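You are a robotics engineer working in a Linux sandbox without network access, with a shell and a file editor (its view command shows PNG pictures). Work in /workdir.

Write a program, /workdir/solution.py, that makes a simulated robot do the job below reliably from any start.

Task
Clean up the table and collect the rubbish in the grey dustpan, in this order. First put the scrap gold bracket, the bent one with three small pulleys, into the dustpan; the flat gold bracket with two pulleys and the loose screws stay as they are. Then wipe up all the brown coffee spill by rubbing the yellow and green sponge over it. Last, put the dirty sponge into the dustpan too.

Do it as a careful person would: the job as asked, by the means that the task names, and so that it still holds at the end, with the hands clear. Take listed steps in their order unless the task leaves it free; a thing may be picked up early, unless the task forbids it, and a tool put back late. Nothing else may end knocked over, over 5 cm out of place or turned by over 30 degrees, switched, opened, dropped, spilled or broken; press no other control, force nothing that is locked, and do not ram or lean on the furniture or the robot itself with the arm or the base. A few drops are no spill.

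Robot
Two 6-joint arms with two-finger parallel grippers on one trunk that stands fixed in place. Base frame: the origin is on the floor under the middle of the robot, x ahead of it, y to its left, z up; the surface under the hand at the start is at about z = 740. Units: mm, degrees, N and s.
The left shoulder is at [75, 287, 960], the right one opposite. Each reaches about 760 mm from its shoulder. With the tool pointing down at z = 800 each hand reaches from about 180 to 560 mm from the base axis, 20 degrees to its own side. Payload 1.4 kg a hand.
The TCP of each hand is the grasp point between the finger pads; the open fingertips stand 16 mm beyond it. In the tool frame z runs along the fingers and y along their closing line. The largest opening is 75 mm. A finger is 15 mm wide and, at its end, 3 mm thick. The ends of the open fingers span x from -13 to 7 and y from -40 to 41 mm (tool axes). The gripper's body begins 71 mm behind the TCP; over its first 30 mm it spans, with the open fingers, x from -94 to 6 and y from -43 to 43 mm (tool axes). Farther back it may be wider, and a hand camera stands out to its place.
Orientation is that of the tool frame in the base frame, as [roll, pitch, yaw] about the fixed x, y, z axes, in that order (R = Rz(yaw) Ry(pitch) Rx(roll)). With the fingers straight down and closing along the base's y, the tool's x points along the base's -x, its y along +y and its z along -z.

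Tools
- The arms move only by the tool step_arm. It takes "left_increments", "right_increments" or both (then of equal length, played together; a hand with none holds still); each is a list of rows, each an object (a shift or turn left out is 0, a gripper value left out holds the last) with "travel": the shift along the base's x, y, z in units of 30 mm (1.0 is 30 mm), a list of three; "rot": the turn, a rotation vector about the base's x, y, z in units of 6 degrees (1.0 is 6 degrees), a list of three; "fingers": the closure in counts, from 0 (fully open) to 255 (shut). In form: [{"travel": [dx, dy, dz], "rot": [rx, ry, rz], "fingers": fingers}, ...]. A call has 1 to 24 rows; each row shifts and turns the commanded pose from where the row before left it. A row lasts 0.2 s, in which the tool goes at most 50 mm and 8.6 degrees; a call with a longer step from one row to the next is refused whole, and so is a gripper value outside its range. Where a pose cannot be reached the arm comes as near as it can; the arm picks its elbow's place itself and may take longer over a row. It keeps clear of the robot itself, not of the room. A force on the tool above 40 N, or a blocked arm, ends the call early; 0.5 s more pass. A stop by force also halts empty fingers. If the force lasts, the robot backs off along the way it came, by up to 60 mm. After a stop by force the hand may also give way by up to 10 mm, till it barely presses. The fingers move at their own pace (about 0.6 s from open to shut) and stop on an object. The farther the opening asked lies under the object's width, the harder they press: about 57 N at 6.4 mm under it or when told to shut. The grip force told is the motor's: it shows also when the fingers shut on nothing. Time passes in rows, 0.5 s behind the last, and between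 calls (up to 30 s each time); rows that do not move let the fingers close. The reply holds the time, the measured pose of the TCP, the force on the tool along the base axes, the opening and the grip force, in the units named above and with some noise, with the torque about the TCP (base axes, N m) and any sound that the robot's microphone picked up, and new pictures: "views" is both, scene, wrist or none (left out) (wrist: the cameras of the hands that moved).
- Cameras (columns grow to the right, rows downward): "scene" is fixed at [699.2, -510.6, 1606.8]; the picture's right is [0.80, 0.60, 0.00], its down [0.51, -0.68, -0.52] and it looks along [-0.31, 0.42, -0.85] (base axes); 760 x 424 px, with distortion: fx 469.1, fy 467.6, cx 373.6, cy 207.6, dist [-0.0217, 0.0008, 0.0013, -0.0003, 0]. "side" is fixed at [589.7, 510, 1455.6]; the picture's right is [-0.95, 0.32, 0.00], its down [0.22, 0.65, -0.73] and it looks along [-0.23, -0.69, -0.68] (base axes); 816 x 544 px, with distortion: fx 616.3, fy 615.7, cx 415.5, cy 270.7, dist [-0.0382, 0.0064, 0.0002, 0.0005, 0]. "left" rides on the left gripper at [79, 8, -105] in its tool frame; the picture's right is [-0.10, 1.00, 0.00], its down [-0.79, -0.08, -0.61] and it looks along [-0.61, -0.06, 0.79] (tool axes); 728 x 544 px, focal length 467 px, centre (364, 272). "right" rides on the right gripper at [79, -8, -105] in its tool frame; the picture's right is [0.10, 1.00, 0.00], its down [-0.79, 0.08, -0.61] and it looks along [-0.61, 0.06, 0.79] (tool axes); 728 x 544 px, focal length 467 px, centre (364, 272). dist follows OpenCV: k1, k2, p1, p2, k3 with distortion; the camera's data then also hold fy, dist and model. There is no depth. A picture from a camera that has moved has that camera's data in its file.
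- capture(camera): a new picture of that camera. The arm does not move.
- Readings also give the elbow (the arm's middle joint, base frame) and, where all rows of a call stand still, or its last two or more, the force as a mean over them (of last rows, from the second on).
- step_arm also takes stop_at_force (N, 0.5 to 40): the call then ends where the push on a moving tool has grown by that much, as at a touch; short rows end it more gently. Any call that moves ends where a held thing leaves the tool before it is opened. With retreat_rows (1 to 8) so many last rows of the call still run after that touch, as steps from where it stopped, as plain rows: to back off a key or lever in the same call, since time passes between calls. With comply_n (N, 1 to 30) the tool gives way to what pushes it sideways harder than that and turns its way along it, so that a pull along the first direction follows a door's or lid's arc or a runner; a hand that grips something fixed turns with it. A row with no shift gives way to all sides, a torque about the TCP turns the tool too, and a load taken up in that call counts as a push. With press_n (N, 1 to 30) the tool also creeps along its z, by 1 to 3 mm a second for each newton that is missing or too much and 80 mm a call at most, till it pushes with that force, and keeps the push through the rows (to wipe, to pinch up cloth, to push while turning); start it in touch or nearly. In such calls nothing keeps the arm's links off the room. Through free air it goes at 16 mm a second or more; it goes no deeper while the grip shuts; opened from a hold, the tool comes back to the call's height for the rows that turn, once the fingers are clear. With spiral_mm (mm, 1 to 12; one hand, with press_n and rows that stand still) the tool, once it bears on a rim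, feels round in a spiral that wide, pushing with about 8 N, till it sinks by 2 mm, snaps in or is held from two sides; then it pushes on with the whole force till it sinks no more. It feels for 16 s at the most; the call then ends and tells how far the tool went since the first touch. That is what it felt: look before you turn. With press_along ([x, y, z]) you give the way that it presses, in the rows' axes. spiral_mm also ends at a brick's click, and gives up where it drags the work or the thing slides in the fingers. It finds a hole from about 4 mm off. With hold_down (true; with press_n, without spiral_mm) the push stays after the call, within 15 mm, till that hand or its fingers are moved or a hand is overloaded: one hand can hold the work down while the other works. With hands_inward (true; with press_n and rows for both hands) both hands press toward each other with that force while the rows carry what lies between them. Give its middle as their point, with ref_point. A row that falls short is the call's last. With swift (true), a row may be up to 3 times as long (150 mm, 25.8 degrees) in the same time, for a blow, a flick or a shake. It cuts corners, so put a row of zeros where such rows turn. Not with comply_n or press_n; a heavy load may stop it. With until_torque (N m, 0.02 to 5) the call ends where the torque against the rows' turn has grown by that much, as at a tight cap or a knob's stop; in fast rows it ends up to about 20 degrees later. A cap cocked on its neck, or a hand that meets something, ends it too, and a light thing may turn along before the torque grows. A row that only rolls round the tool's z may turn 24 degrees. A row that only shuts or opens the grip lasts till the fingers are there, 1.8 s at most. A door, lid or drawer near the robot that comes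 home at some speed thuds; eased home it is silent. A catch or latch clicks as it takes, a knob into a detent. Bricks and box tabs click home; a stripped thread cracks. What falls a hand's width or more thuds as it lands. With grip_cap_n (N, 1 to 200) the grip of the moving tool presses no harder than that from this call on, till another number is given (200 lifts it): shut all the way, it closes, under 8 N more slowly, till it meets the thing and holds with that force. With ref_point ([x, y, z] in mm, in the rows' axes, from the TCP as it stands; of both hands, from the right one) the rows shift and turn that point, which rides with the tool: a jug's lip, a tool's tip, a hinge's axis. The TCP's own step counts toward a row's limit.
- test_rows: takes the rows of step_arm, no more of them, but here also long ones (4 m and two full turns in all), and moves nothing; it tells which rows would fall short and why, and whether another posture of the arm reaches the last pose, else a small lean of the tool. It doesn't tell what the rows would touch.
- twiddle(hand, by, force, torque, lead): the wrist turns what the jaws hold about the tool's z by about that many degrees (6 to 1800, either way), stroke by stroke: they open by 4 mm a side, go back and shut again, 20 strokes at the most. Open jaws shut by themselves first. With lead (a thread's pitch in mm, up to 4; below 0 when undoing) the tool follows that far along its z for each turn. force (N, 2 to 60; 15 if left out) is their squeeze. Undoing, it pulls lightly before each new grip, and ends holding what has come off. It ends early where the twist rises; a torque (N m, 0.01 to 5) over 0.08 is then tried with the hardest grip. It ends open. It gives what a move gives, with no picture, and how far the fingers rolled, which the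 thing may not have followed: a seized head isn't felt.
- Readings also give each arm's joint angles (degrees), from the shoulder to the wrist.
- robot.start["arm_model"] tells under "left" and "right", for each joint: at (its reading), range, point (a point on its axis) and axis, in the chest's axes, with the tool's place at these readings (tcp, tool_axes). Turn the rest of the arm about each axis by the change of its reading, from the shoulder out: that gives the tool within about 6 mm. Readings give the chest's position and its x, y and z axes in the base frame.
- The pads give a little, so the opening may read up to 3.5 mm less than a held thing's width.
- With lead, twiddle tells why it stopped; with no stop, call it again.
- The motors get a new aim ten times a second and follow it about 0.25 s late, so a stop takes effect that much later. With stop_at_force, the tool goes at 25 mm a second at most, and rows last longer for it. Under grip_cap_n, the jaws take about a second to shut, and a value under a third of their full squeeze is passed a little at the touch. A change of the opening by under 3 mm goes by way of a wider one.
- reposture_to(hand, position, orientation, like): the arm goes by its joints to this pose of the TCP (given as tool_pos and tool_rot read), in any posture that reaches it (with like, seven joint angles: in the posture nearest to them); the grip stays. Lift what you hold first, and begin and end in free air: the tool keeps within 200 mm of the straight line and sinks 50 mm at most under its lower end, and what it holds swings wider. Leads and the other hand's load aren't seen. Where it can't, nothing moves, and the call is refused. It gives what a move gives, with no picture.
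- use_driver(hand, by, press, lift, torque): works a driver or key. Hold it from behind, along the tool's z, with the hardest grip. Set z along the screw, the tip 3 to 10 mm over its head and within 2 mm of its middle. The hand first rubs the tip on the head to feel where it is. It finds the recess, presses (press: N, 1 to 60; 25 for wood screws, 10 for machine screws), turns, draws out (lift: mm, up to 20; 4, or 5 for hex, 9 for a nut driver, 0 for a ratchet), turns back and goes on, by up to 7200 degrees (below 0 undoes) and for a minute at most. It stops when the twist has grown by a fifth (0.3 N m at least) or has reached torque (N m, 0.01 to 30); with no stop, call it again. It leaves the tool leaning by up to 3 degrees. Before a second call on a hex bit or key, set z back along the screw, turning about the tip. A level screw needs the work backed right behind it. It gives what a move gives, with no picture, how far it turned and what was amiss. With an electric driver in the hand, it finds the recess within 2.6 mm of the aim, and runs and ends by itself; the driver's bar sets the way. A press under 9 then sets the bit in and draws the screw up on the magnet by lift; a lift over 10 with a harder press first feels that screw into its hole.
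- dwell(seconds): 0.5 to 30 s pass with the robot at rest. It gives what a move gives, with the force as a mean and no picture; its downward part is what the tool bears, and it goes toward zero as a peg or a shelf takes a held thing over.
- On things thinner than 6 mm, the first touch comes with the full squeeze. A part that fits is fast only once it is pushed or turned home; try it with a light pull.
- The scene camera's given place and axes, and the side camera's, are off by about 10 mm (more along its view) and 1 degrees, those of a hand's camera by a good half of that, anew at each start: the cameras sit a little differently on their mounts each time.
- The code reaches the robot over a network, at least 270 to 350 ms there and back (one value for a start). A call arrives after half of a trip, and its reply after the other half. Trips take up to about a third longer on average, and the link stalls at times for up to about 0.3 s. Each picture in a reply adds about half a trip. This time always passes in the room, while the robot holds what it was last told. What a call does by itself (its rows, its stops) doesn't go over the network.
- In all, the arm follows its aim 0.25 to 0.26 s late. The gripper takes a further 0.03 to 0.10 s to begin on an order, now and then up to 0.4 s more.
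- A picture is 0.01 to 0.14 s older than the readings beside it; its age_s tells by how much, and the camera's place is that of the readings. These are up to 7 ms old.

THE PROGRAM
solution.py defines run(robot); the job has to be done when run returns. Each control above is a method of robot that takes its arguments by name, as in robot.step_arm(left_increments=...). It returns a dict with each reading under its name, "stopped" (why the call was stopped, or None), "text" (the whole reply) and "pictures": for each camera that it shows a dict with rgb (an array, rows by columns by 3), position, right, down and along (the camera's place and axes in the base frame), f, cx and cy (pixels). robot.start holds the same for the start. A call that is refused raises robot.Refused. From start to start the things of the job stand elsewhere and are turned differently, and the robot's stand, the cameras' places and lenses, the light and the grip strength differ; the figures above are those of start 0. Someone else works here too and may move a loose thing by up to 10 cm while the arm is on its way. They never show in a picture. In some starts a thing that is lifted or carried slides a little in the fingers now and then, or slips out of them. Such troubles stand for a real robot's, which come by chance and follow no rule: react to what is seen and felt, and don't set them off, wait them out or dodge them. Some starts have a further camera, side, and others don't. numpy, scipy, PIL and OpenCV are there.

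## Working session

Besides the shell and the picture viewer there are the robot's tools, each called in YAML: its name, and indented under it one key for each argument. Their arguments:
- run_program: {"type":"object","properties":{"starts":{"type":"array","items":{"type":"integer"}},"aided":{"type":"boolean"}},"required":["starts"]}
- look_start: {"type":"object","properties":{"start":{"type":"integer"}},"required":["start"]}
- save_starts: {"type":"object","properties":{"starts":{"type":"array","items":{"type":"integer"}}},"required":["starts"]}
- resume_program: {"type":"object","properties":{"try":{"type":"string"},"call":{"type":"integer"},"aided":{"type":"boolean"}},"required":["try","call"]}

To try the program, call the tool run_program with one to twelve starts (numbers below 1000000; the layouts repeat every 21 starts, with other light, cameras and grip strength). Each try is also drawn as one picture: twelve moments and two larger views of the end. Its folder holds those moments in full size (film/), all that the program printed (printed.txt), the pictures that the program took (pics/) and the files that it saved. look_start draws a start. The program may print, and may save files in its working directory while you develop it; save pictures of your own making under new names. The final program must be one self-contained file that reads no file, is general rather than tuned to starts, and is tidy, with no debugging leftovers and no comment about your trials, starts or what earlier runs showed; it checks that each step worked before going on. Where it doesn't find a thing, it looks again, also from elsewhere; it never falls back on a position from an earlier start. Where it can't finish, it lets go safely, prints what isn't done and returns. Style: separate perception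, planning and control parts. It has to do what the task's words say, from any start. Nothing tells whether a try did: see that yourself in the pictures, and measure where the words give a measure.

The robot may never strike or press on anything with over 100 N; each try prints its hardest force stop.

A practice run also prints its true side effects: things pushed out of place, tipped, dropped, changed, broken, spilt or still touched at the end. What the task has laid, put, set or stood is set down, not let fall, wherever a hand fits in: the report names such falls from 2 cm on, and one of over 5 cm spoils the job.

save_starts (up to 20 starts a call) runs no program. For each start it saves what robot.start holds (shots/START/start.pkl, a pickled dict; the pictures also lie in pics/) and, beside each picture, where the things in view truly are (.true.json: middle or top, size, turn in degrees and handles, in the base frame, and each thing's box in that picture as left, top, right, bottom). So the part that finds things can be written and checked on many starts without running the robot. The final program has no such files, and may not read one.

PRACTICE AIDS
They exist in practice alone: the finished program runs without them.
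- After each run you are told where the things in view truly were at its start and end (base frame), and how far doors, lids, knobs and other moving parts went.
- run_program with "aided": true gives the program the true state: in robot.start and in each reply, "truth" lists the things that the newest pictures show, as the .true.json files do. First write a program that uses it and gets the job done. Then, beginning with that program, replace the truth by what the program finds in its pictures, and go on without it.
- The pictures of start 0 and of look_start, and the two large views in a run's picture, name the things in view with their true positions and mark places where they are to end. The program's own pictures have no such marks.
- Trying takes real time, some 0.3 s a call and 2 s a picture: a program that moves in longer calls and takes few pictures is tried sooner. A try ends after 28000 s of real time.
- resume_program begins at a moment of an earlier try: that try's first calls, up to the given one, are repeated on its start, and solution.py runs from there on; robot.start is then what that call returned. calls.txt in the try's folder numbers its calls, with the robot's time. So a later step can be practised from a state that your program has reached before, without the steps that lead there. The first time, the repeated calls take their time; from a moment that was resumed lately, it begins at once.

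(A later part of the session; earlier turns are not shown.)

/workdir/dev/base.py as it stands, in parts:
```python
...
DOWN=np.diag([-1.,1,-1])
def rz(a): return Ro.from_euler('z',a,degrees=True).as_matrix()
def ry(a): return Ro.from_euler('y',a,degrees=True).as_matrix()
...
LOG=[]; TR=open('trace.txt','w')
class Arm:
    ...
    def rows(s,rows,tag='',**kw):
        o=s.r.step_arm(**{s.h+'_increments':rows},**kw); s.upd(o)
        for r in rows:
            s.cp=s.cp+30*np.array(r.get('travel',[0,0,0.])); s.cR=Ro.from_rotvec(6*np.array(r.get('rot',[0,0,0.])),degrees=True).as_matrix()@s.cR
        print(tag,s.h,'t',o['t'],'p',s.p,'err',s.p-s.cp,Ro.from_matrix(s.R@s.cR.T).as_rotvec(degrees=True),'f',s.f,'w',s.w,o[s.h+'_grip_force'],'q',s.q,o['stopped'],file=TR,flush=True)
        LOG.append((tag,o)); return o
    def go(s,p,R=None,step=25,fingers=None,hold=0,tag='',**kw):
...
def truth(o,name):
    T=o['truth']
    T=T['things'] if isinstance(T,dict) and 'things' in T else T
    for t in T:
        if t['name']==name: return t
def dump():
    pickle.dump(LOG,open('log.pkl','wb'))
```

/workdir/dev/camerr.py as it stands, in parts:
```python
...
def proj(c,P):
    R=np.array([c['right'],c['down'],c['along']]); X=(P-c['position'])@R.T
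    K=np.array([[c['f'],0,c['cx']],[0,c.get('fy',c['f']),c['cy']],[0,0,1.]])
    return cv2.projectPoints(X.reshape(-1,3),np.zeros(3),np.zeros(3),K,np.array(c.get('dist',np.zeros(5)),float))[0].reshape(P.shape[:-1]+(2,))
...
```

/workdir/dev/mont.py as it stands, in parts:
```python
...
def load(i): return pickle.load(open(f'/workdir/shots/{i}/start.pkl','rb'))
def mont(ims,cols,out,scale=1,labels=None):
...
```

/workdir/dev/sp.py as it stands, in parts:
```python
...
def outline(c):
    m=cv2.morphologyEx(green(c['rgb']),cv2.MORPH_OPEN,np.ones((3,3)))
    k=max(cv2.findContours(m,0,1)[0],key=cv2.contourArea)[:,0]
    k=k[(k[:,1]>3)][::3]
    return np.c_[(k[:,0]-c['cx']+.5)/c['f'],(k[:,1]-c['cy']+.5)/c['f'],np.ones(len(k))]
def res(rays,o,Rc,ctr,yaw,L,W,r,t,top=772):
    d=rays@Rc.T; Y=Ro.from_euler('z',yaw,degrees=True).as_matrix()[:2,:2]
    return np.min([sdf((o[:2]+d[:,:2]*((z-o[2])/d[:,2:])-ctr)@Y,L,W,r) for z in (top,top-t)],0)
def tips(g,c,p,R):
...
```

run_program:
  starts: [8,18]
  aided: true

```text
start 8: the program ran to its end; ended at 34 s after 12 calls; force stops 0; side effects: dust sponge was laid on the spill, not wiped over it; picture: runs/005_start8/film.png
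truly, at the start (base frame, mm): three pulley bracket middle [677.0, -112.0, 753.0], turned -44.0 degrees; dustpan middle [445.0, -232.0, 772.0], turned -90.0 degrees; sponge middle [432.0, 188.0, 756.0]; dial cord pulley middle [620.0, 122.0, 749.0], turned to -0.0 degrees (shut 0.0, open 360.0); snapped dial cord middle [647.0, -46.0, 751.0]; dial cord pulley middle [669.0, -116.0, 756.0], turned to 0.0 degrees (shut 0.0, open 360.0); dial cord pulley middle [663.0, -96.0, 744.0], turned to 1.7 degrees (shut 0.0, open 360.0); two pulley bracket middle [630.0, 110.0, 746.0], turned -90.0 degrees
truly, at the end (base frame, mm): three pulley bracket middle [677.0, -112.0, 753.0], turned -44.0 degrees; dustpan middle [445.0, -232.0, 772.0], turned -90.0 degrees; sponge middle [432.0, 188.0, 756.0]; dial cord pulley middle [620.0, 122.0, 749.0], turned to -0.0 degrees (shut 0.0, open 360.0); two pulley bracket middle [630.0, 110.0, 746.0], turned -90.0 degrees; cross screwdriver middle [605.0, 360.0, 755.0], turned -82.0 degrees; dial pointer carriage middle [638.0, 79.0, 747.0], turned -86.0 degrees; dial cord pulley middle [650.0, 101.0, 749.0], turned to -0.0 degrees (shut 0.0, open 360.0); 12.8 mm crowned washer middle [661.0, 48.0, 740.0], turned -73.0 degrees; 12.8 mm crowned washer middle [664.0, -4.0, 740.0], turned -56.0 degrees; snapped dial cord middle [647.0, -46.0, 751.0]; dial cord spring middle [664.0, -27.0, 742.0], turned -19.0 degrees; pliers middle [672.0, 403.0, 748.0], turned 105.0 degrees; receiver band knob middle [738.0, 346.0, 790.0], turned to 0.0 degrees (shut 0.0, open 120.0); sorting tray middle [628.0, -335.0, 750.0], turned -90.0 degrees; receiver volume knob middle [768.0, 271.0, 790.0], turned to 0.0 degrees (shut 0.0, open 270.0)
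truly, parts that move: dial cord pulley turns from 0 (shut) to 360 (open) degrees: -0 at the start, -0 to -0 on the way, -0 at the end; dial cord pulley turns from 0 (shut) to 360 (open) degrees: 0 at the start, 0 to 0 on the way, 0 at the end; dial cord pulley turns from 0 (shut) to 360 (open) degrees: 1.7 at the start, 1.7 to 1.7 on the way, 1.7 at the end; dial cord pulley turns from 0 (shut) to 360 (open) degrees: -0 at the start, -0 to -0 on the way, -0 at the end; dial cord pulley turns from 0 (shut) to 360 (open) degrees: -0 at the start, -0 to -0 on the way, -0 at the end; receiver band knob turns from 0 (shut) to 120 (open) degrees: 0 at the start, 0 to 0 on the way, 0 at the end; receiver volume knob turns from 0 (shut) to 270 (open) degrees: 0 at the start, 0 to 0 on the way, 0 at the end; receiver power button slides from 0 (shut) to 2 (open) mm: -0 at the start, -0 to -0 on the way, -0 at the end

start 18: the program ran to its end; ended at 32 s after 12 calls; force stops 0; side effects: dust sponge was laid on the spill, not wiped over it; picture: runs/005_start18/film.png
truly, at the start (base frame, mm): three pulley bracket middle [693.0, -156.0, 753.0], turned -35.0 degrees; dustpan middle [445.0, -232.0, 772.0], turned -90.0 degrees; sponge middle [374.0, 170.0, 756.0]; sorting tray middle [628.0, -335.0, 750.0], turned -90.0 degrees; 7 mm pan head screw middle [592.0, 27.0, 742.0], turned -39.0 degrees; 7 mm pan head screw middle [599.0, 53.0, 742.0], turned 179.0 degrees; 8 mm pan head screw middle [606.0, 53.0, 746.0], turned 52.0 degrees; 12.2 mm crowned washer middle [607.0, 52.0, 743.0], turned -19.0 degrees; dial cord pulley middle [620.0, 122.0, 749.0], turned to -0.0 degrees (shut 0.0, open 360.0); dial cord pulley middle [686.0, -161.0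, 756.0], turned to -0.0 degrees (shut 0.0, open 360.0); dial cord pulley middle [676.0, -142.0, 744.0], turned to 0.0 degrees (shut 0.0, open 360.0); snapped dial cord middle [647.0, -46.0, 751.0]; two pulley bracket middle [629.0, 110.0, 746.0], turned -90.0 degrees; dial cord pulley middle [689.0, -152.0, 747.0], turned to -0.0 degrees (shut 0.0, open 360.0); dial pointer carriage middle [638.0, 79.0, 747.0], turned -86.0 degrees
truly, at the end (base frame, mm): three pulley bracket middle [693.0, -156.0, 753.0], turned -35.0 degrees; dustpan middle [445.0, -232.0, 772.0], turned -90.0 degrees; sponge middle [374.0, 170.0, 756.0]; dial cord pulley middle [620.0, 122.0, 749.0], turned to -0.0 degrees (shut 0.0, open 360.0); 7 mm pan head screw middle [592.0, 27.0, 742.0], turned -39.0 degrees; two pulley bracket middle [629.0, 110.0, 746.0], turned -90.0 degrees; 5 mm pan head screw middle [622.0, 68.0, 742.0], turned 88.0 degrees; 6 mm pan head screw middle [623.0, 62.0, 742.0], turned 42.0 degrees; dial pointer carriage middle [638.0, 79.0, 747.0], turned -86.0 degrees; dial cord pulley middle [649.0, 101.0, 749.0], turned to -0.0 degrees (shut 0.0, open 360.0); 7 mm pan head screw middle [637.0, 63.0, 742.0], turned 6.0 degrees; cross screwdriver middle [605.0, 360.0, 755.0], turned -82.0 degrees; 7 mm pan head screw middle [650.0, 63.0, 742.0], turned 179.0 degrees; 5 mm pan head screw middle [647.0, 58.0, 742.0], turned 31.0 degrees; 12.8 mm crowned washer middle [661.0, 48.0, 740.0], turned -73.0 degrees; 12.4 mm flat washer middle [683.0, 43.0, 740.0], turned -90.0 degrees
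truly, parts that move: dial cord pulley turns from 0 (shut) to 360 (open) degrees: -0 at the start, -0 to -0 on the way, -0 at the end; dial cord pulley turns from 0 (shut) to 360 (open) degrees: -0 at the start, -0 to -0 on the way, -0 at the end; dial cord pulley turns from 0 (shut) to 360 (open) degrees: 0 at the start, 0 to 0 on the way, 0 at the end; dial cord pulley turns from 0 (shut) to 360 (open) degrees: -0 at the start, -0 to -0 on the way, -0 at the end; dial cord pulley turns from 0 (shut) to 360 (open) degrees: -0 at the start, -0 to -0 on the way, -0 at the end; dial cord pulley turns from 0 (shut) to 360 (open) degrees: -0 at the start, -0 to -0 on the way, -0 at the end
```

```bash
cd /workdir/dev; cat > t.py <<'EOF'
from sp import *
for run in (8,18):
    LL=pickle.load(open(f'../runs/005_start{run}/log.pkl','rb'))
    t=[t for t in LL[0][1]['truth'] if t['name']=='sponge'][0]; k=np.array(t['corners'])
    e=max([k[1]-k[0]+k[2]-k[3],k[2]-k[1]+k[3]-k[0]],key=lambda v:np.hypot(*v[:2])); yaw=np.degrees(np.arctan2(e[1],e[0])); ctr=k.mean(0)[:2]
    Lg=[o for t,o in LL if t=='sp']
    V=[]
    g=np.max([cv2.GaussianBlur(o['pictures']['left']['rgb'].max(2),(0,0),.8) for o in Lg],0).astype(float)
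    for o in Lg:
        c=o['pictures']['left']; R=Ro.from_euler('xyz',o['left_tool_rot'],degrees=True).as_matrix(); p=np.array(o['left_tool_pos'])
        V.append((outline(c),c['position'],np.array([c['right'],c['down'],c['along']]).T,p,R))
    off=tips(g,c,p,R); print('mount',off)
    for (rays,o,Rc,p,R),ob in zip(V,Lg):
        def f(e):
            E=Ro.from_rotvec(e[:3],degrees=True).as_matrix()
            return np.r_[res(rays,p+e[3:]+E@(o+R@off-p),E@Rc,ctr,yaw,94,63.6,7.5,5),e[3:]*0.05]
        r=least_squares(f,np.zeros(6),loss='soft_l1',f_scale=0.4); e=r.x
        print(e[:3],'tool',R.T@e[:3],'pos',e[3:],'tool',R.T@e[3:],np.array(ob['left_joint angles']))
EOF
python3 t.py
```

```text
mount [ 7.2 -7.  -4.4]
[-2.2  3.5  3. ] tool [ 3.1  2.7 -3. ] pos [-3.8  4.8  1.9] tool [ 5.   3.5 -1.9] [17.4 35.5  0.  80.4 64.  89.9  0.6]
[-2.1  3.8  2.8] tool [ 3.1  3.  -2.8] pos [-2.7  5.2  0.8] tool [ 4.   4.2 -0.9] [17.4 38.1  0.  84.7 56.7 89.9  0.7]
[-2.   4.2  2.7] tool [ 3.1  3.5 -2.8] pos [-1.3  5.   0.8] tool [ 2.7  4.4 -0.8] [17.4 41.2  0.  88.  50.1 89.9  0.7]
[-1.1  5.   3. ] tool [ 5.1  1.  -3. ] pos [-2.1  9.8 -1.4] tool [9.8 2.1 1.4] [ 21.2  40.    0.   87.7  53.   89.9 -45.1]
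[-1.6  4.7  3.1] tool [ 3.4 -3.6 -3.1] pos [-2.9 12.3 -4.9] tool [ 9.7 -8.   5. ] [ 23.1  32.6   0.   99.8  48.4  89.9 -93.3]
[-1.8  5.8  1.9] tool [ 5.8  0.1 -2.7] pos [-3.2  8.9 -7.4] tool [10.2 -2.6  5.8] [ 22.9  26.8   0.  109.7  29.4  91.4 -54.5]
[-2.5  4.3  2. ] tool [ 3.3  3.4 -2.6] pos [-2.6  5.5 -2.5] tool [4.5 4.5 1.8] [17.  32.4  0.  97.3 40.  90.3 -0.2]
[-2.8  4.6  1.8] tool [-1.4  4.8 -2.7] pos [-0.5  3.4 -1.9] tool [-1.7  3.2  1.5] [ 11.1  26.4   0.  109.9  29.4  88.7  54.1]
[-1.4  4.5  2.8] tool [-4.3  2.  -2.8] pos [2.2 3.  0.2] tool [-3.3 -1.8 -0.1] [ 10.5  31.1   0.  100.3  48.   90.1  93.1]
[-2.   4.1  3.1] tool [-0.7  4.5 -3.1] pos [2.1 4.9 1.8] tool [-4.5  2.9 -1.8] [12.1 38.2  0.  88.5 52.8 90.1 46. ]
[-2.1  4.2  3. ] tool [ 2.1  4.2 -3. ] pos [-1.7  7.   1.1] tool [ 1.7  7.1 -1. ] [ 17.7  26.1   0.  103.2  51.1  90.1  18.2]
mount [ 9.8  6.6 -5.7]
[1.1 0.4 2.3] tool [-0.9  0.8 -2.2] pos [-2.9  3.6 -0.7] tool [4.1 2.2 0.6] [23.2 25.1  0.  95.6 58.5 90.   0.8]
[1.6 0.6 2.3] tool [-1.2  1.2 -2.3] pos [-1.1  3.2 -1. ] tool [2.3 2.6 0.9] [ 23.2  28.3   0.  100.5  50.4  90.    0.9]
[1.5 0.8 2.3] tool [-1.1  1.3 -2.3] pos [ 0.1  3.5 -0.8] tool [1.3 3.3 0.8] [ 23.1  32.    0.  103.5  43.6  90.    0.8]
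[2.  1.3 2.4] tool [ 0.6  2.3 -2.4] pos [ 0.5  6.4 -0.4] tool [5.9 2.5 0.4] [ 27.6  30.3   0.  103.5  46.6  90.  -44.5]
[ 0.8 -0.2  2.6] tool [ 0.2  0.7 -2.6] pos [-0.9  9.1 -2.8] tool [ 7.2 -5.5  2.9] [ 29.8  23.9   0.  113.2  43.8  90.  -92.2]
[1.5 2.  2.1] tool [ 1.5  2.1 -1.9] pos [-0.1  5.7 -3.2] tool [ 6.1 -0.   2.5] [ 29.5  18.    0.  122.2  25.7  91.4 -53.9]
[1.1 1.6 2.2] tool [-0.8  1.9 -2. ] pos [-0.4  3.3 -1.8] tool [1.9 2.9 1.5] [ 22.8  23.2   0.  112.1  34.3  90.5  -0.2]
[0.1 2.  1.8] tool [-1.5  1.1 -2. ] pos [ 0.8  3.  -3. ] tool [-2.1  2.6  2.8] [ 15.8  17.8   0.  122.8  25.   88.2  52.8]
[0.5 2.  2.2] tool [-2.1 -0.1 -2.2] pos [ 2.3  3.5 -1.3] tool [-3.9 -1.4  1.4] [ 15.4  22.5   0.  114.2  43.   90.3  92.3]
[0.8 1.3 2.3] tool [-1.3  0.7 -2.3] pos [ 1.5  4.3 -0.9] tool [-3.4  3.1  1. ] [ 17.2  28.6   0.  104.7  46.2  90.2  45.2]
[1.4 1.3 2.4] tool [-1.4  1.3 -2.4] pos [ 1.   5.5 -1.1] tool [-1.1  5.5  1.1] [ 23.9  17.1   0.  116.3  46.7  89.9  24.5]
```

```bash
cd /workdir/dev; cat > e3.py <<'EOF'
def settle(A,p,R=None,tol=1.5,tag='settle'):
    for k in range(4):
        d=np.array(p)-A.p
        if np.abs(d).max()<tol: break
        A.go(A.cp+d,hold=1,tag=tag)
def run(robot):
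    LOG.append(('start',robot.start))
    L=Arm(robot,'left'); R=Arm(robot,'right')
    try:
        R.go([300,-350,1000])
        t=truth(robot.start,'sponge'); c=np.array(t['centre']); k=np.array(t['corners'])
        e=max([k[1]-k[0],k[2]-k[1]],key=lambda v:np.hypot(*v[:2])); yaw=(np.degrees(np.arctan2(e[1],e[0]))+110)%180-110
        G=rz(yaw-0.8)@DOWN
        L.go([c[0],c[1],840],G,hold=2)
        L.go([c[0],c[1],800],G,hold=2); settle(L,[c[0],c[1],800])
        L.go(L.cp+[0,0,-35],step=8,hold=1,views='wrist',tag='down')
        for f in (40,55,70,85):
            L.rows([{'fingers':f},{},{}],views='wrist' if f in (55,85) else 'none',tag=f'close{f}')
        L.go(L.cp+[0,0,35],step=8,hold=1,views='both',tag='lift')
        L.go([462,50,L.cp[2]],hold=1,views='both',tag='over')
        L.go([462,50,768],step=8,hold=2,tag='down')
        for k in range(5): L.go(L.cp+[0,0,-4],hold=2,tag='down')
        L.rows([{}],views='both',tag='on')
        L.rows([{'travel':[0.33,0,0]}]*2+[{'travel':[-0.33,0,0]}]*4+[{'travel':[0.33,0,0]}]*2,press_n=5,views='both',tag='rub')
        z=L.cp[2]
        L.go(L.cp+[0,0,50],step=10,tag='up'); L.go(L.cp+[0,70,0],views='both',tag='look'); LOG.append(('side',robot.capture(camera='side')))
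        L.go(L.cp+[0,-70,0]); L.go(L.cp+[0,0,-45],step=10,hold=1,tag='down')
        L.rows([{}]*3+[{'travel':[0,-0.33,0]}]*5+[{'travel':[0,0.33,0]}]*5,press_n=5,views='both',tag='rub')
        L.go(L.cp+[0,0,50],step=10,tag='up'); L.go(L.cp+[0,70,0],views='both',tag='look'); LOG.append(('side',robot.capture(camera='side')))
    finally: dump()
EOF
cat base.py e3.py > ../solution.py
```

```text
(no output)
```

run_program:
  starts: [21]
  aided: true

```text
start 21: the program ran to its end; ended at 50 s after 28 calls; force stops 0; side effects: dust sponge is still touched; picture: runs/006_start21/film.png
truly, at the start (base frame, mm): three pulley bracket middle [679.0, -134.0, 753.0], turned -74.0 degrees; dustpan middle [445.0, -232.0, 772.0], turned -90.0 degrees; sponge middle [451.0, 140.0, 756.0]; 5 mm pan head screw middle [592.0, 39.0, 742.0], turned 93.0 degrees; 7 mm pan head screw middle [592.0, 27.0, 742.0], turned -39.0 degrees; 7 mm pan head screw middle [599.0, 53.0, 742.0], turned 179.0 degrees; 5 mm pan head screw middle [604.0, 59.0, 742.0], turned -162.0 degrees; 5 mm pan head screw middle [599.0, 40.0, 742.0], turned 68.0 degrees; 8 mm pan head screw middle [606.0, 53.0, 746.0], turned 52.0 degrees; 7 mm pan head screw middle [598.0, 28.0, 742.0], turned -36.0 degrees; 12.2 mm crowned washer middle [607.0, 52.0, 743.0], turned -19.0 degrees; dial cord pulley middle [620.0, 122.0, 749.0], turned to -0.0 degrees (shut 0.0, open 360.0); 7 mm pan head screw middle [604.0, 37.0, 742.0], turned 114.0 degrees; 5 mm pan head screw middle [603.0, 31.0, 742.0], turned 174.0 degrees; 5 mm pan head screw middle [604.0, 25.0, 742.0], turned 119.0 degrees; 5 mm pan head screw middle [613.0, 55.0, 742.0], turned 162.0 degrees
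truly, at the end (base frame, mm): three pulley bracket middle [679.0, -134.0, 753.0], turned -74.0 degrees; dustpan middle [445.0, -232.0, 772.0], turned -90.0 degrees; sponge middle [462.0, 119.0, 770.0]; 7 mm pan head screw middle [599.0, 53.0, 742.0], turned 179.0 degrees; 5 mm pan head screw middle [604.0, 59.0, 742.0], turned -162.0 degrees; 5 mm pan head screw middle [592.0, 39.0, 742.0], turned 93.0 degrees; 4 mm pan head screw middle [599.0, 45.0, 742.0], turned -156.0 degrees; 5 mm pan head screw middle [604.0, 49.0, 745.0], turned -96.0 degrees; 8 mm pan head screw middle [606.0, 53.0, 746.0], turned 52.0 degrees; 5 mm pan head screw middle [599.0, 40.0, 742.0], turned 68.0 degrees; 7 mm pan head screw middle [592.0, 27.0, 742.0], turned -39.0 degrees; 12.2 mm crowned washer middle [607.0, 52.0, 743.0], turned -19.0 degrees; 5 mm pan head screw middle [597.0, 35.0, 742.0], turned -8.0 degrees; 4 mm pan head screw middle [604.0, 45.0, 742.0], turned 53.0 degrees; 7 mm pan head screw middle [598.0, 28.0, 742.0], turned -36.0 degrees; 5 mm pan head screw middle [613.0, 55.0, 742.0], turned 162.0 degrees
truly, parts that move: dial cord pulley turns from 0 (shut) to 360 (open) degrees: -0 at the start, -0 to -0 on the way, -0 at the end
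```

```bash
cd /workdir/dev; cut -d q -f1 ../runs/006_start21/trace.txt; python3 -c "
from camerr import *
L=pickle.load(open('../runs/006_start21/log.pkl','rb'))
ims=[];lab=[]
for t,o in L[1:]:
    for x in o['truth']:
        if x['name']=='sponge' and o['pictures']: print(t,x['centre'],x['corners'],x['top_z'])
    if 'left' in o['pictures']: ims.append(cv2.resize(o['pictures']['left']['rgb'],(400,300),interpolation=cv2.INTER_AREA)); lab.append(t)
    for cam in ('scene','side'):
      if cam in o['pictures']:
        c=o['pictures'][cam]; u=proj(c,np.array([[460,50,770.]]))[0].astype(int)
        ims.append(cv2.resize(c['rgb'][u[1]-60:u[1]+60,u[0]-80:u[0]+80],(400,300),interpolation=cv2.INTER_CUBIC)); lab.append(t)
mont(ims,5,'../pics/a.png',1,lab)"
```

```text
 right t 1.9 p [ 301.7 -350.4  998.8] err [ 1.7 -0.4 -1.2] [-0.1  0.  -0.3] f [2.4 0.2 0.7] w 75.2 0.1 
 left t 5.0 p [449.4 139.4 841.9] err [-1.6 -0.6  1.9] [ 0.2 -0.4 -0.7] f [-5.2  2.4 -1.1] w 75.0 0.1 
 left t 6.6 p [453.2 138.3 805.3] err [ 2.2 -1.7  5.3] [-0.1 -1.  -0.3] f [ 0.4 -0.3  1.6] w 75.0 0.0 
settle left t 7.8 p [450.5 140.1 799.3] err [ 1.7 -1.6  4.6] [ 0.  -0.8 -0.2] f [ 1.2 -0.3  0.7] w 75.0 0.1 
down left t 9.9 p [451.4 139.7 764.7] err [ 2.6 -2.   5. ] [-0.  -0.9 -0.1] f [-1.4  1.3  1.2] w 75.0 0.2 
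close40 left t 11.7 p [451.5 139.6 764.6] err [ 2.7 -2.1  4.9] [-0.  -0.9 -0.2] f [-0.9 -0.6  2.3] w 63.0 0.3 
close55 left t 13.4 p [451.4 139.7 764.6] err [ 2.6 -2.   4.9] [-0.  -0.9 -0.2] f [-0.4 -0.3  1.2] w 58.9 3.4 
close70 left t 14.8 p [451.2 139.4 764.9] err [ 2.4 -2.3  5.2] [-0.  -0.9 -0.2] f [-0.6 -0.5  0.4] w 54.7 3.9 
close85 left t 16.5 p [451.1 139.2 764.9] err [ 2.3 -2.5  5.2] [-0.  -0.9 -0.2] f [ 0.4 -0.4  0.1] w 50.8 6.0 
lift left t 18.7 p [447.3 141.1 791.6] err [-1.5 -0.6 -3.1] [ 0.4  0.2 -0.2] f [ 1.   0.3 -1.1] w 50.4 5.7 
over left t 20.9 p [464.3  46.1 804.3] err [ 2.3 -3.9  9.6] [-0.5 -1.3 -0.5] f [-6.8  3.9 -1.6] w 50.4 5.8 
down left t 23.3 p [466.5  46.1 780.7] err [ 4.5 -3.9 12.7] [-0.5 -1.5 -0.4] f [-0.3  0.   1.6] w 50.4 5.5 
down left t 24.7 p [466.7  46.1 776.2] err [ 4.7 -3.9 12.2] [-0.5 -1.5 -0.4] f [ 0.2 -0.3  1.8] w 50.4 5.4 
down left t 26.2 p [465.8  46.  770.8] err [ 3.8 -4.  10.8] [-0.5 -1.3 -0.4] f [0.6 0.7 1. ] w 50.4 4.9 
down left t 27.7 p [466.   46.  767.7] err [ 4.  -4.  11.7] [-0.5 -1.3 -0.4] f [ 0.8 -0.6  1.4] w 50.4 5.3 
down left t 29.1 p [466.4  46.1 766. ] err [ 4.4 -3.9 14. ] [-0.5 -1.3 -0.4] f [0.4 0.3 2.3] w 50.4 6.0 
down left t 30.5 p [466.2  46.1 764.6] err [ 4.2 -3.9 16.6] [-0.5 -1.3 -0.4] f [-3.5  2.   2.9] w 50.2 6.1 
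on left t 31.6 p [466.2  46.1 764.5] err [ 4.2 -3.9 16.5] [-0.5 -1.3 -0.4] f [-2.7  1.4  2.9] w 50.2 5.5 
rub left t 34.3 p [468.8  44.5 759.5] err [ 6.8 -5.5 11.5] [-1.  -1.9 -0.1] f [-9.6  4.6  7.7] w 50.2 5.3 
up left t 36.5 p [460.3  49.2 776.4] err [ -1.7  -0.8 -21.6] [ 0.2  0.4 -0.1] f [ 5.2 -3.  -3.7] w 50.5 5.4 
look left t 38.0 p [462.4 116.1 780.8] err [  0.4  -3.9 -17.2] [ 0.1  0.  -0. ] f [ 8.5 -3.2 -1. ] w 50.5 5.8 
 left t 40.3 p [464.2  46.8 790. ] err [ 2.2 -3.2 -8. ] [-0.5 -0.9 -0.5] f [-11.5   5.9  -0.3] w 50.5 4.7 
down left t 42.3 p [468.3  44.8 762.3] err [ 6.3 -5.2  9.3] [-0.9 -1.7 -0.4] f [-0.1 -0.1  4.5] w 50.6 5.6 
rub left t 45.8 p [471.5  24.7 758.2] err [  9.5 -25.3   5.2] [-4.1 -2.9 -0.2] f [ 5.6 -6.5  5.5] w 50.4 5.2 
up left t 48.0 p [458.2  46.9 774.1] err [ -3.8  -3.1 -28.9] [0.2 0.6 0.1] f [ 0.6 -1.  -2.8] w 50.6 5.2 
look left t 49.4 p [462.8 117.4 778.9] err [  0.8  -2.6 -24.1] [-0.   0.1  0.1] f [ 9.7 -3.7 -2.2] w 50.6 5.3 
down [451.0, 140.0, 756.0] [[504.0, 132.0, 769.0], [478.0, 186.0, 757.0], [398.0, 148.0, 743.0], [424.0, 94.0, 757.0]] 772.0
close55 [451.0, 141.0, 756.0] [[504.0, 133.0, 743.0], [478.0, 187.0, 743.0], [397.0, 149.0, 769.0], [423.0, 94.0, 769.0]] 772.0
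close85 [451.0, 141.0, 756.0] [[503.0, 132.0, 744.0], [477.0, 187.0, 744.0], [397.0, 149.0, 769.0], [424.0, 94.0, 769.0]] 772.0
lift [447.0, 142.0, 781.0] [[499.0, 133.0, 767.0], [472.0, 189.0, 768.0], [393.0, 150.0, 770.0], [420.0, 95.0, 769.0]] 799.0
over [465.0, 49.0, 794.0] [[517.0, 39.0, 781.0], [491.0, 95.0, 781.0], [411.0, 57.0, 781.0], [438.0, 2.0, 781.0]] 810.0
on [466.0, 48.0, 756.0] [[519.0, 40.0, 743.0], [493.0, 94.0, 743.0], [413.0, 57.0, 769.0], [439.0, 2.0, 743.0]] 772.0
rub [469.0, 47.0, 755.0] [[521.0, 39.0, 756.0], [496.0, 93.0, 743.0], [416.0, 56.0, 769.0], [441.0, 1.0, 743.0]] 772.0
look [462.0, 118.0, 770.0] [[514.0, 109.0, 756.0], [487.0, 165.0, 757.0], [408.0, 127.0, 759.0], [435.0, 71.0, 758.0]] 787.0
side [462.0, 118.0, 770.0] [[514.0, 109.0, 756.0], [487.0, 165.0, 757.0], [408.0, 127.0, 759.0], [435.0, 71.0, 758.0]] 787.0
rub [471.0, 24.0, 756.0] [[523.0, 17.0, 743.0], [498.0, 70.0, 764.0], [418.0, 34.0, 769.0], [444.0, -23.0, 745.0]] 774.0
look [462.0, 119.0, 770.0] [[514.0, 111.0, 768.0], [486.0, 166.0, 755.0], [408.0, 127.0, 759.0], [435.0, 72.0, 759.0]] 788.0
side [462.0, 119.0, 770.0] [[514.0, 111.0, 768.0], [486.0, 166.0, 755.0], [408.0, 127.0, 759.0], [435.0, 72.0, 759.0]] 788.0
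```

View /workdir/pics/a.png

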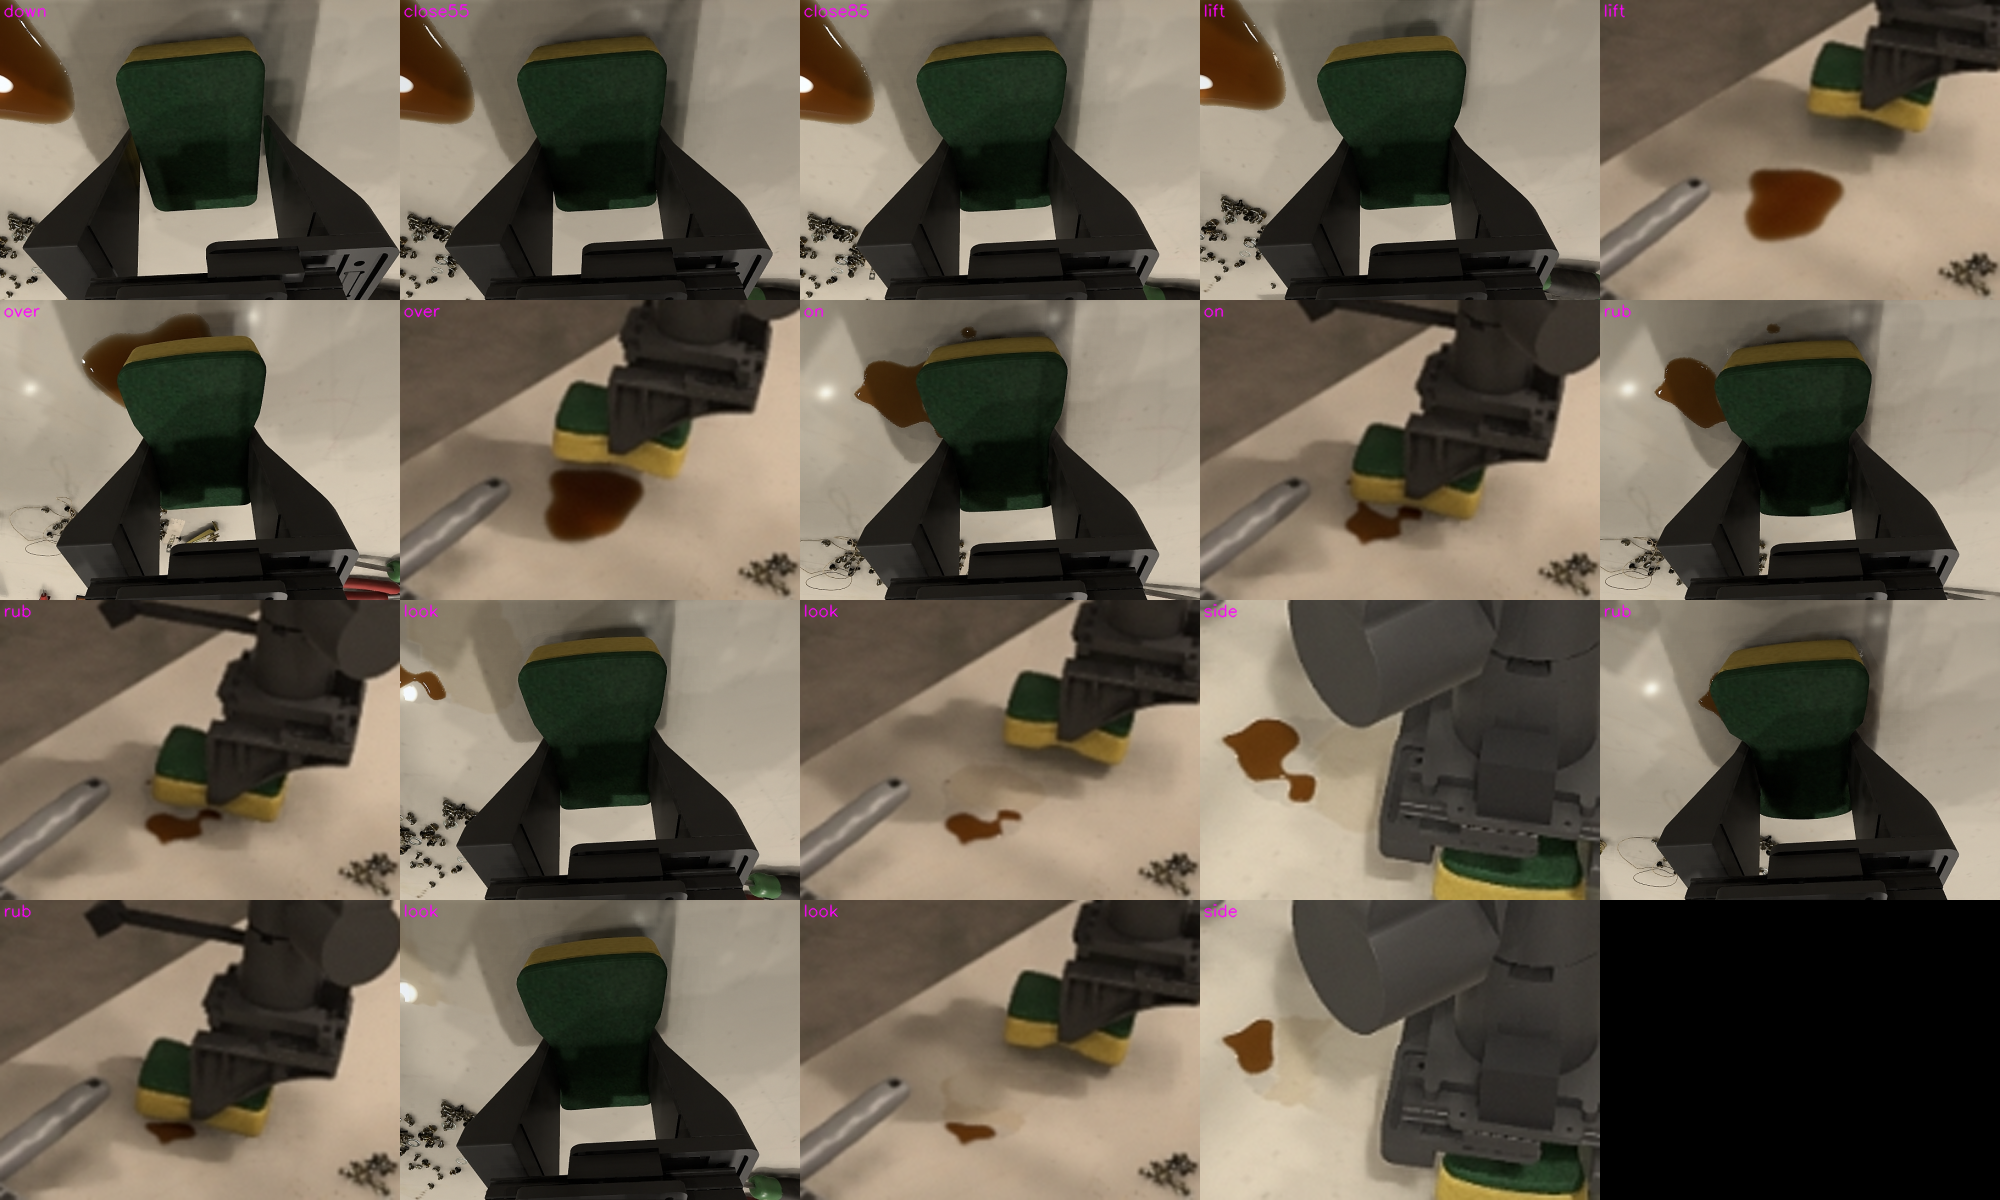

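```bash
cd /workdir/dev; cat > e4.py <<'EOF'
def settle(A,p,R=None,tol=1.5,tag='settle'):
    for k in range(4):
        d=np.array(p)-A.p
        if np.abs(d).max()<tol: break
        A.go(A.cp+d,hold=1,tag=tag)
def run(robot):
    LOG.append(('start',robot.start))
    L=Arm(robot,'left'); R=Arm(robot,'right')
    first=robot.start['left_tool_pos'][0]<280
    close,depth=(130,10) if first else (170,18)
    def inspect():
        R.go([390,-50,900],rz(35)@ry(-5)@DOWN,step=40,hold=2,views='both',tag='insp'); R.go([330,-200,950],step=45)
    try:
        t=truth(robot.start,'sponge'); c=np.array(t['centre']); k=np.array(t['corners'])
        e=max([k[1]-k[0],k[2]-k[1]],key=lambda v:np.hypot(*v[:2])); yaw=(np.degrees(np.arctan2(e[1],e[0]))+110)%180-110
        G=rz(yaw-0.8)@ry(-15)@DOWN
        L.go([400,230,900],G,step=40)
        inspect()
        L.go([c[0],c[1],840],G,hold=2)
        L.go([c[0],c[1],800],G,hold=2); settle(L,[c[0],c[1],800])
        L.go(L.cp+[0,0,-35],step=8,hold=1,tag='down')
        L.rows([{'fingers':close},{},{}],views='wrist',tag=f'close')
        L.go(L.cp+[0,0,35],step=18,tag='lift')
        W=rz(-35)@ry(-15)@DOWN
        for rep in range(3):
            L.go([462,60,795],W,step=40,tag='over')
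            z=765-depth
            L.go([462,60,z],step=12,tag='down')
            for i,p in enumerate(([485,45],[435,35],[490,20],[435,10],[470,-5],[462,50])):
                L.go([*p,z],step=14,tag='rub',views='wrist' if i==4 else 'none')
            L.go(L.cp+[0,0,45],step=20,tag='up'); L.go([420,210,800],step=40)
            inspect()
    finally: dump()
EOF
cat base.py e4.py > ../solution.py
```

```text
(no output)
```

run_program:
  starts: [0,21]
  aided: true

```text
start 0: the program ran to its end; ended at 79 s after 45 calls; force stops 0; side effects: dust sponge is still touched; picture: runs/007_start0/film.png
truly, at the start (base frame, mm): three pulley bracket middle [679.0, -134.0, 753.0], turned -74.0 degrees; dustpan middle [445.0, -232.0, 772.0], turned -90.0 degrees; sponge middle [451.0, 140.0, 756.0]; sorting tray middle [628.0, -335.0, 750.0], turned -90.0 degrees; dial cord pulley middle [670.0, -133.0, 756.0], turned to -0.0 degrees (shut 0.0, open 360.0); snapped dial cord middle [647.0, -46.0, 751.0]; dial cord pulley middle [679.0, -128.0, 747.0], turned to -0.0 degrees (shut 0.0, open 360.0); dial cord pulley middle [620.0, 122.0, 749.0], turned to -0.0 degrees (shut 0.0, open 360.0); dial cord pulley middle [674.0, -113.0, 744.0], turned to 0.0 degrees (shut 0.0, open 360.0); 13 mm flat washer middle [623.0, 29.0, 740.0], turned -39.0 degrees; two pulley bracket middle [629.0, 110.0, 746.0], turned -90.0 degrees
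truly, at the end (base frame, mm): three pulley bracket middle [679.0, -134.0, 753.0], turned -74.0 degrees; dustpan middle [445.0, -232.0, 772.0], turned -90.0 degrees; sponge middle [416.0, 214.0, 785.0]; dial cord pulley middle [620.0, 122.0, 749.0], turned to -0.0 degrees (shut 0.0, open 360.0); two pulley bracket middle [629.0, 110.0, 746.0], turned -90.0 degrees; cross screwdriver middle [605.0, 360.0, 755.0], turned -82.0 degrees; 5 mm pan head screw middle [604.0, 59.0, 742.0], turned -162.0 degrees; 7 mm pan head screw middle [599.0, 53.0, 742.0], turned 179.0 degrees; 4 mm pan head screw middle [599.0, 45.0, 742.0], turned -156.0 degrees; 5 mm pan head screw middle [604.0, 49.0, 745.0], turned -96.0 degrees; 8 mm pan head screw middle [606.0, 53.0, 746.0], turned 52.0 degrees; 5 mm pan head screw middle [592.0, 39.0, 742.0], turned 93.0 degrees; 12.2 mm crowned washer middle [607.0, 52.0, 743.0], turned -19.0 degrees; 5 mm pan head screw middle [599.0, 40.0, 742.0], turned 68.0 degrees; 5 mm pan head screw middle [613.0, 55.0, 742.0], turned 162.0 degrees; 5 mm pan head screw middle [622.0, 68.0, 742.0], turned 88.0 degrees
truly, parts that move: dial cord pulley turns from 0 (shut) to 360 (open) degrees: -0 at the start, -0 to -0 on the way, -0 at the end; dial cord pulley turns from 0 (shut) to 360 (open) degrees: -0 at the start, -0 to -0 on the way, -0 at the end; dial cord pulley turns from 0 (shut) to 360 (open) degrees: -0 at the start, -0 to -0 on the way, -0 at the end; dial cord pulley turns from 0 (shut) to 360 (open) degrees: 0 at the start, 0 to 0 on the way, 0 at the end; dial cord pulley turns from 0 (shut) to 360 (open) degrees: -0 at the start, -0 to -0 on the way, -0 at the end; receiver band knob turns from 0 (shut) to 120 (open) degrees: 0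 at the start, 0 to 0 on the way, 0 at the end; receiver volume knob turns from 0 (shut) to 270 (open) degrees: 0 at the start, 0 to 0 on the way, 0 at the end; dial cord pulley turns from 0 (shut) to 360 (open) degrees: -0 at the start, -0 to -0 on the way, -0 at the end

start 21: the program ran to its end; ended at 80 s after 45 calls; force stops 0; side effects: dust sponge is still touched; picture: runs/007_start21/film.png
truly, at the start (base frame, mm): three pulley bracket middle [679.0, -134.0, 753.0], turned -74.0 degrees; dustpan middle [445.0, -232.0, 772.0], turned -90.0 degrees; sponge middle [451.0, 140.0, 756.0]; 5 mm pan head screw middle [592.0, 39.0, 742.0], turned 93.0 degrees; 7 mm pan head screw middle [592.0, 27.0, 742.0], turned -39.0 degrees; 7 mm pan head screw middle [599.0, 53.0, 742.0], turned 179.0 degrees; 5 mm pan head screw middle [604.0, 59.0, 742.0], turned -162.0 degrees; 5 mm pan head screw middle [599.0, 40.0, 742.0], turned 68.0 degrees; 8 mm pan head screw middle [606.0, 53.0, 746.0], turned 52.0 degrees; 7 mm pan head screw middle [598.0, 28.0, 742.0], turned -36.0 degrees; 12.2 mm crowned washer middle [607.0, 52.0, 743.0], turned -19.0 degrees; dial cord pulley middle [620.0, 122.0, 749.0], turned to -0.0 degrees (shut 0.0, open 360.0); 7 mm pan head screw middle [604.0, 37.0, 742.0], turned 114.0 degrees; 5 mm pan head screw middle [603.0, 31.0, 742.0], turned 174.0 degrees; 5 mm pan head screw middle [604.0, 25.0, 742.0], turned 119.0 degrees; 5 mm pan head screw middle [613.0, 55.0, 742.0], turned 162.0 degrees
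truly, at the end (base frame, mm): three pulley bracket middle [679.0, -134.0, 753.0], turned -74.0 degrees; dustpan middle [445.0, -232.0, 772.0], turned -90.0 degrees; sponge middle [418.0, 212.0, 785.0]; dial cord pulley middle [620.0, 122.0, 749.0], turned to -0.0 degrees (shut 0.0, open 360.0); two pulley bracket middle [629.0, 110.0, 746.0], turned -90.0 degrees; 5 mm pan head screw middle [604.0, 59.0, 742.0], turned -162.0 degrees; 7 mm pan head screw middle [599.0, 53.0, 742.0], turned 179.0 degrees; cross screwdriver middle [605.0, 360.0, 755.0], turned -82.0 degrees; 4 mm pan head screw middle [599.0, 45.0, 742.0], turned -156.0 degrees; 5 mm pan head screw middle [604.0, 49.0, 745.0], turned -96.0 degrees; 8 mm pan head screw middle [606.0, 53.0, 746.0], turned 52.0 degrees; 5 mm pan head screw middle [592.0, 39.0, 742.0], turned 93.0 degrees; 12.2 mm crowned washer middle [607.0, 52.0, 743.0], turned -19.0 degrees; 5 mm pan head screw middle [599.0, 40.0, 742.0], turned 68.0 degrees; 5 mm pan head screw middle [613.0, 55.0, 742.0], turned 162.0 degrees; 5 mm pan head screw middle [622.0, 68.0, 742.0], turned 88.0 degrees
truly, parts that move: dial cord pulley turns from 0 (shut) to 360 (open) degrees: -0 at the start, -0 to -0 on the way, -0 at the end; dial cord pulley turns from 0 (shut) to 360 (open) degrees: -0 at the start, -0 to -0 on the way, -0 at the end; dial cord pulley turns from 0 (shut) to 360 (open) degrees: -0 at the start, -0 to -0 on the way, -0 at the end
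```

```bash
cd /workdir/dev; ls -l --time-style=full-iso ../runs/007*/log.pkl; for r in 0 21; do grep -v "right t" ../runs/007_start$r/trace.txt | sed -n '6,17p' | cut -d q -f1; done; python3 -c "
from camerr import *
ims=[];lab=[]
for r in (0,21):
  L=pickle.load(open(f'../runs/007_start{r}/log.pkl','rb'))
  n=0
  for t,o in L[1:]:
    if 'right' in o['pictures']: ims.append(o['pictures']['right']['rgb'][:330,130:600]); lab.append(t)
for r in (0,21):
  L=pickle.load(open(f'../runs/007_start{r}/log.pkl','rb'))
  X=[o['pictures']['left']['rgb'][:330,130:600] for t,o in L[1:] if 'left' in o['pictures']]
  ims+=[X[0],X[-1]]; lab+=['l','l']
mont(ims,4,'../pics/a.png',1,lab)"
```

```text
-rw-r--r-- 1 agent agent 18254475 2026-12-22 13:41:42.502956245 +0000 ../runs/007_start0/log.pkl
-rw-r--r-- 1 agent agent 18254731 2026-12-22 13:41:46.286956075 +0000 ../runs/007_start21/log.pkl
close left t 15.3 p [451.6 139.6 765.1] err [ 2.6 -1.7  5.6] [-0.6 -0.6 -0. ] f [-0.8  0.8  3.3] w 37.9 9.5 
lift left t 16.8 p [444.  142.8 786.5] err [-5.   1.5 -8. ] [ 0.2  1.3 -0. ] f [ 1.3 -0.9 -3.2] w 37.6 8.3 
over left t 19.6 p [463.5  61.5 798.2] err [1.5 1.5 3.2] [-0.  -0.4  0.6] f [ 4.  -1.   0.3] w 37.6 7.8 
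down left t 21.2 p [465.8  59.4 768.4] err [ 3.8 -0.6 13.4] [-0.4 -0.9  0.5] f [-0.1  0.   3.9] w 37.5 8.5 
rub left t 22.5 p [481.5  49.9 765.7] err [-3.5  4.9 10.7] [0.4 0.4 0.4] f [-10.9   6.8   5.7] w 37.5 8.6 
rub left t 24.1 p [454.3  34.4 765.9] err [19.3 -0.6 10.9] [-0.7 -3.8  0.5] f [ 7. -2.  1.] w 37.5 8.3 
rub left t 25.9 p [485.6  20.6 766.2] err [-4.4  0.6 11.2] [0.3 0.2 0.2] f [-7.3  4.8  5. ] w 37.5 9.0 
rub left t 27.7 p [454.2   7.5 765.8] err [19.2 -2.5 10.8] [-1.1 -4.   0.4] f [ 6.8 -2.7  1.6] w 37.5 8.7 
rub left t 29.1 p [467.8  -1.3 766.6] err [-2.2  3.7 11.6] [ 0.8 -0.4  0.4] f [-9.   6.7  3.3] w 37.5 8.8 
rub left t 30.9 p [470.   32.5 765.4] err [  8.  -17.5  10.4] [-3.3 -2.2 -0.1] f [ 5.6 -5.5  1.5] w 37.5 7.9 
up left t 32.3 p [455.1  51.7 790.4] err [-6.9  1.7 -9.6] [0.2 1.3 0.3] f [-0.6  0.3 -3.6] w 37.5 7.9 
 left t 34.1 p [418.6 210.8 796.6] err [-1.4  0.8 -3.4] [0.5 0.5 0.4] f [ 6.3 -2.6 -2.3] w 37.5 7.7 
close left t 15.8 p [450.7 139.1 763.6] err [ 2.4 -3.3  5.5] [-0.6 -0.6 -0.2] f [ 0.  -0.3  2.3] w 27.2 15.7 
lift left t 17.2 p [441.3 142.9 783.4] err [-7.   0.5 -9.7] [ 0.3  1.5 -0.3] f [-0.8  0.3 -2.2] w 26.8 14.2 
over left t 19.9 p [463.9  59.8 798.7] err [ 1.9 -0.2  3.7] [-0.2 -0.6  0.8] f [ 3.5 -2.9 -0.4] w 26.8 14.1 
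down left t 21.5 p [466.3  57.1 765.8] err [ 4.3 -2.9 18.8] [-0.6 -1.3  0.7] f [-0.8  1.2  5.6] w 27.1 15.3 
rub left t 22.7 p [477.9  50.2 763.1] err [-7.1  5.2 16.1] [0.8 1.  0.7] f [-7.7  5.2  6.7] w 27.2 15.8 
rub left t 24.4 p [461.9  38.  763. ] err [26.9  3.  16. ] [-0.2 -5.3  0.9] f [6.4 1.4 4.4] w 27.2 15.3 
rub left t 26.4 p [485.7  24.  763.2] err [-4.3  4.  16.2] [1.1 0.3 0.5] f [-11.7   7.5   7.3] w 27.2 15.5 
rub left t 28.1 p [462.9   8.8 763.6] err [27.9 -1.2 16.6] [-0.8 -5.3  0.8] f [ 6.2 -0.9  4.3] w 27.2 14.8 
rub left t 29.5 p [470.1   2.8 763.3] err [ 0.1  7.8 16.3] [ 1.9 -0.6  0.7] f [-10.3   8.5   6.6] w 27.2 15.5 
rub left t 31.4 p [472.6  22.9 763.2] err [ 10.6 -27.1  16.2] [-5.  -3.1 -0.6] f [ 7.2 -7.6  2.7] w 27.2 15.5 
up left t 32.9 p [454.5  50.3 780.3] err [ -7.5   0.3 -11.7] [-0.   1.3  0.2] f [ 4.  -2.2 -3.2] w 27.2 14.2 
 left t 34.7 p [419.1 210.6 795.4] err [-0.9  0.6 -4.6] [0.3 0.5 0.4] f [ 4.7 -1.8 -1.2] w 27.2 13.3 
```

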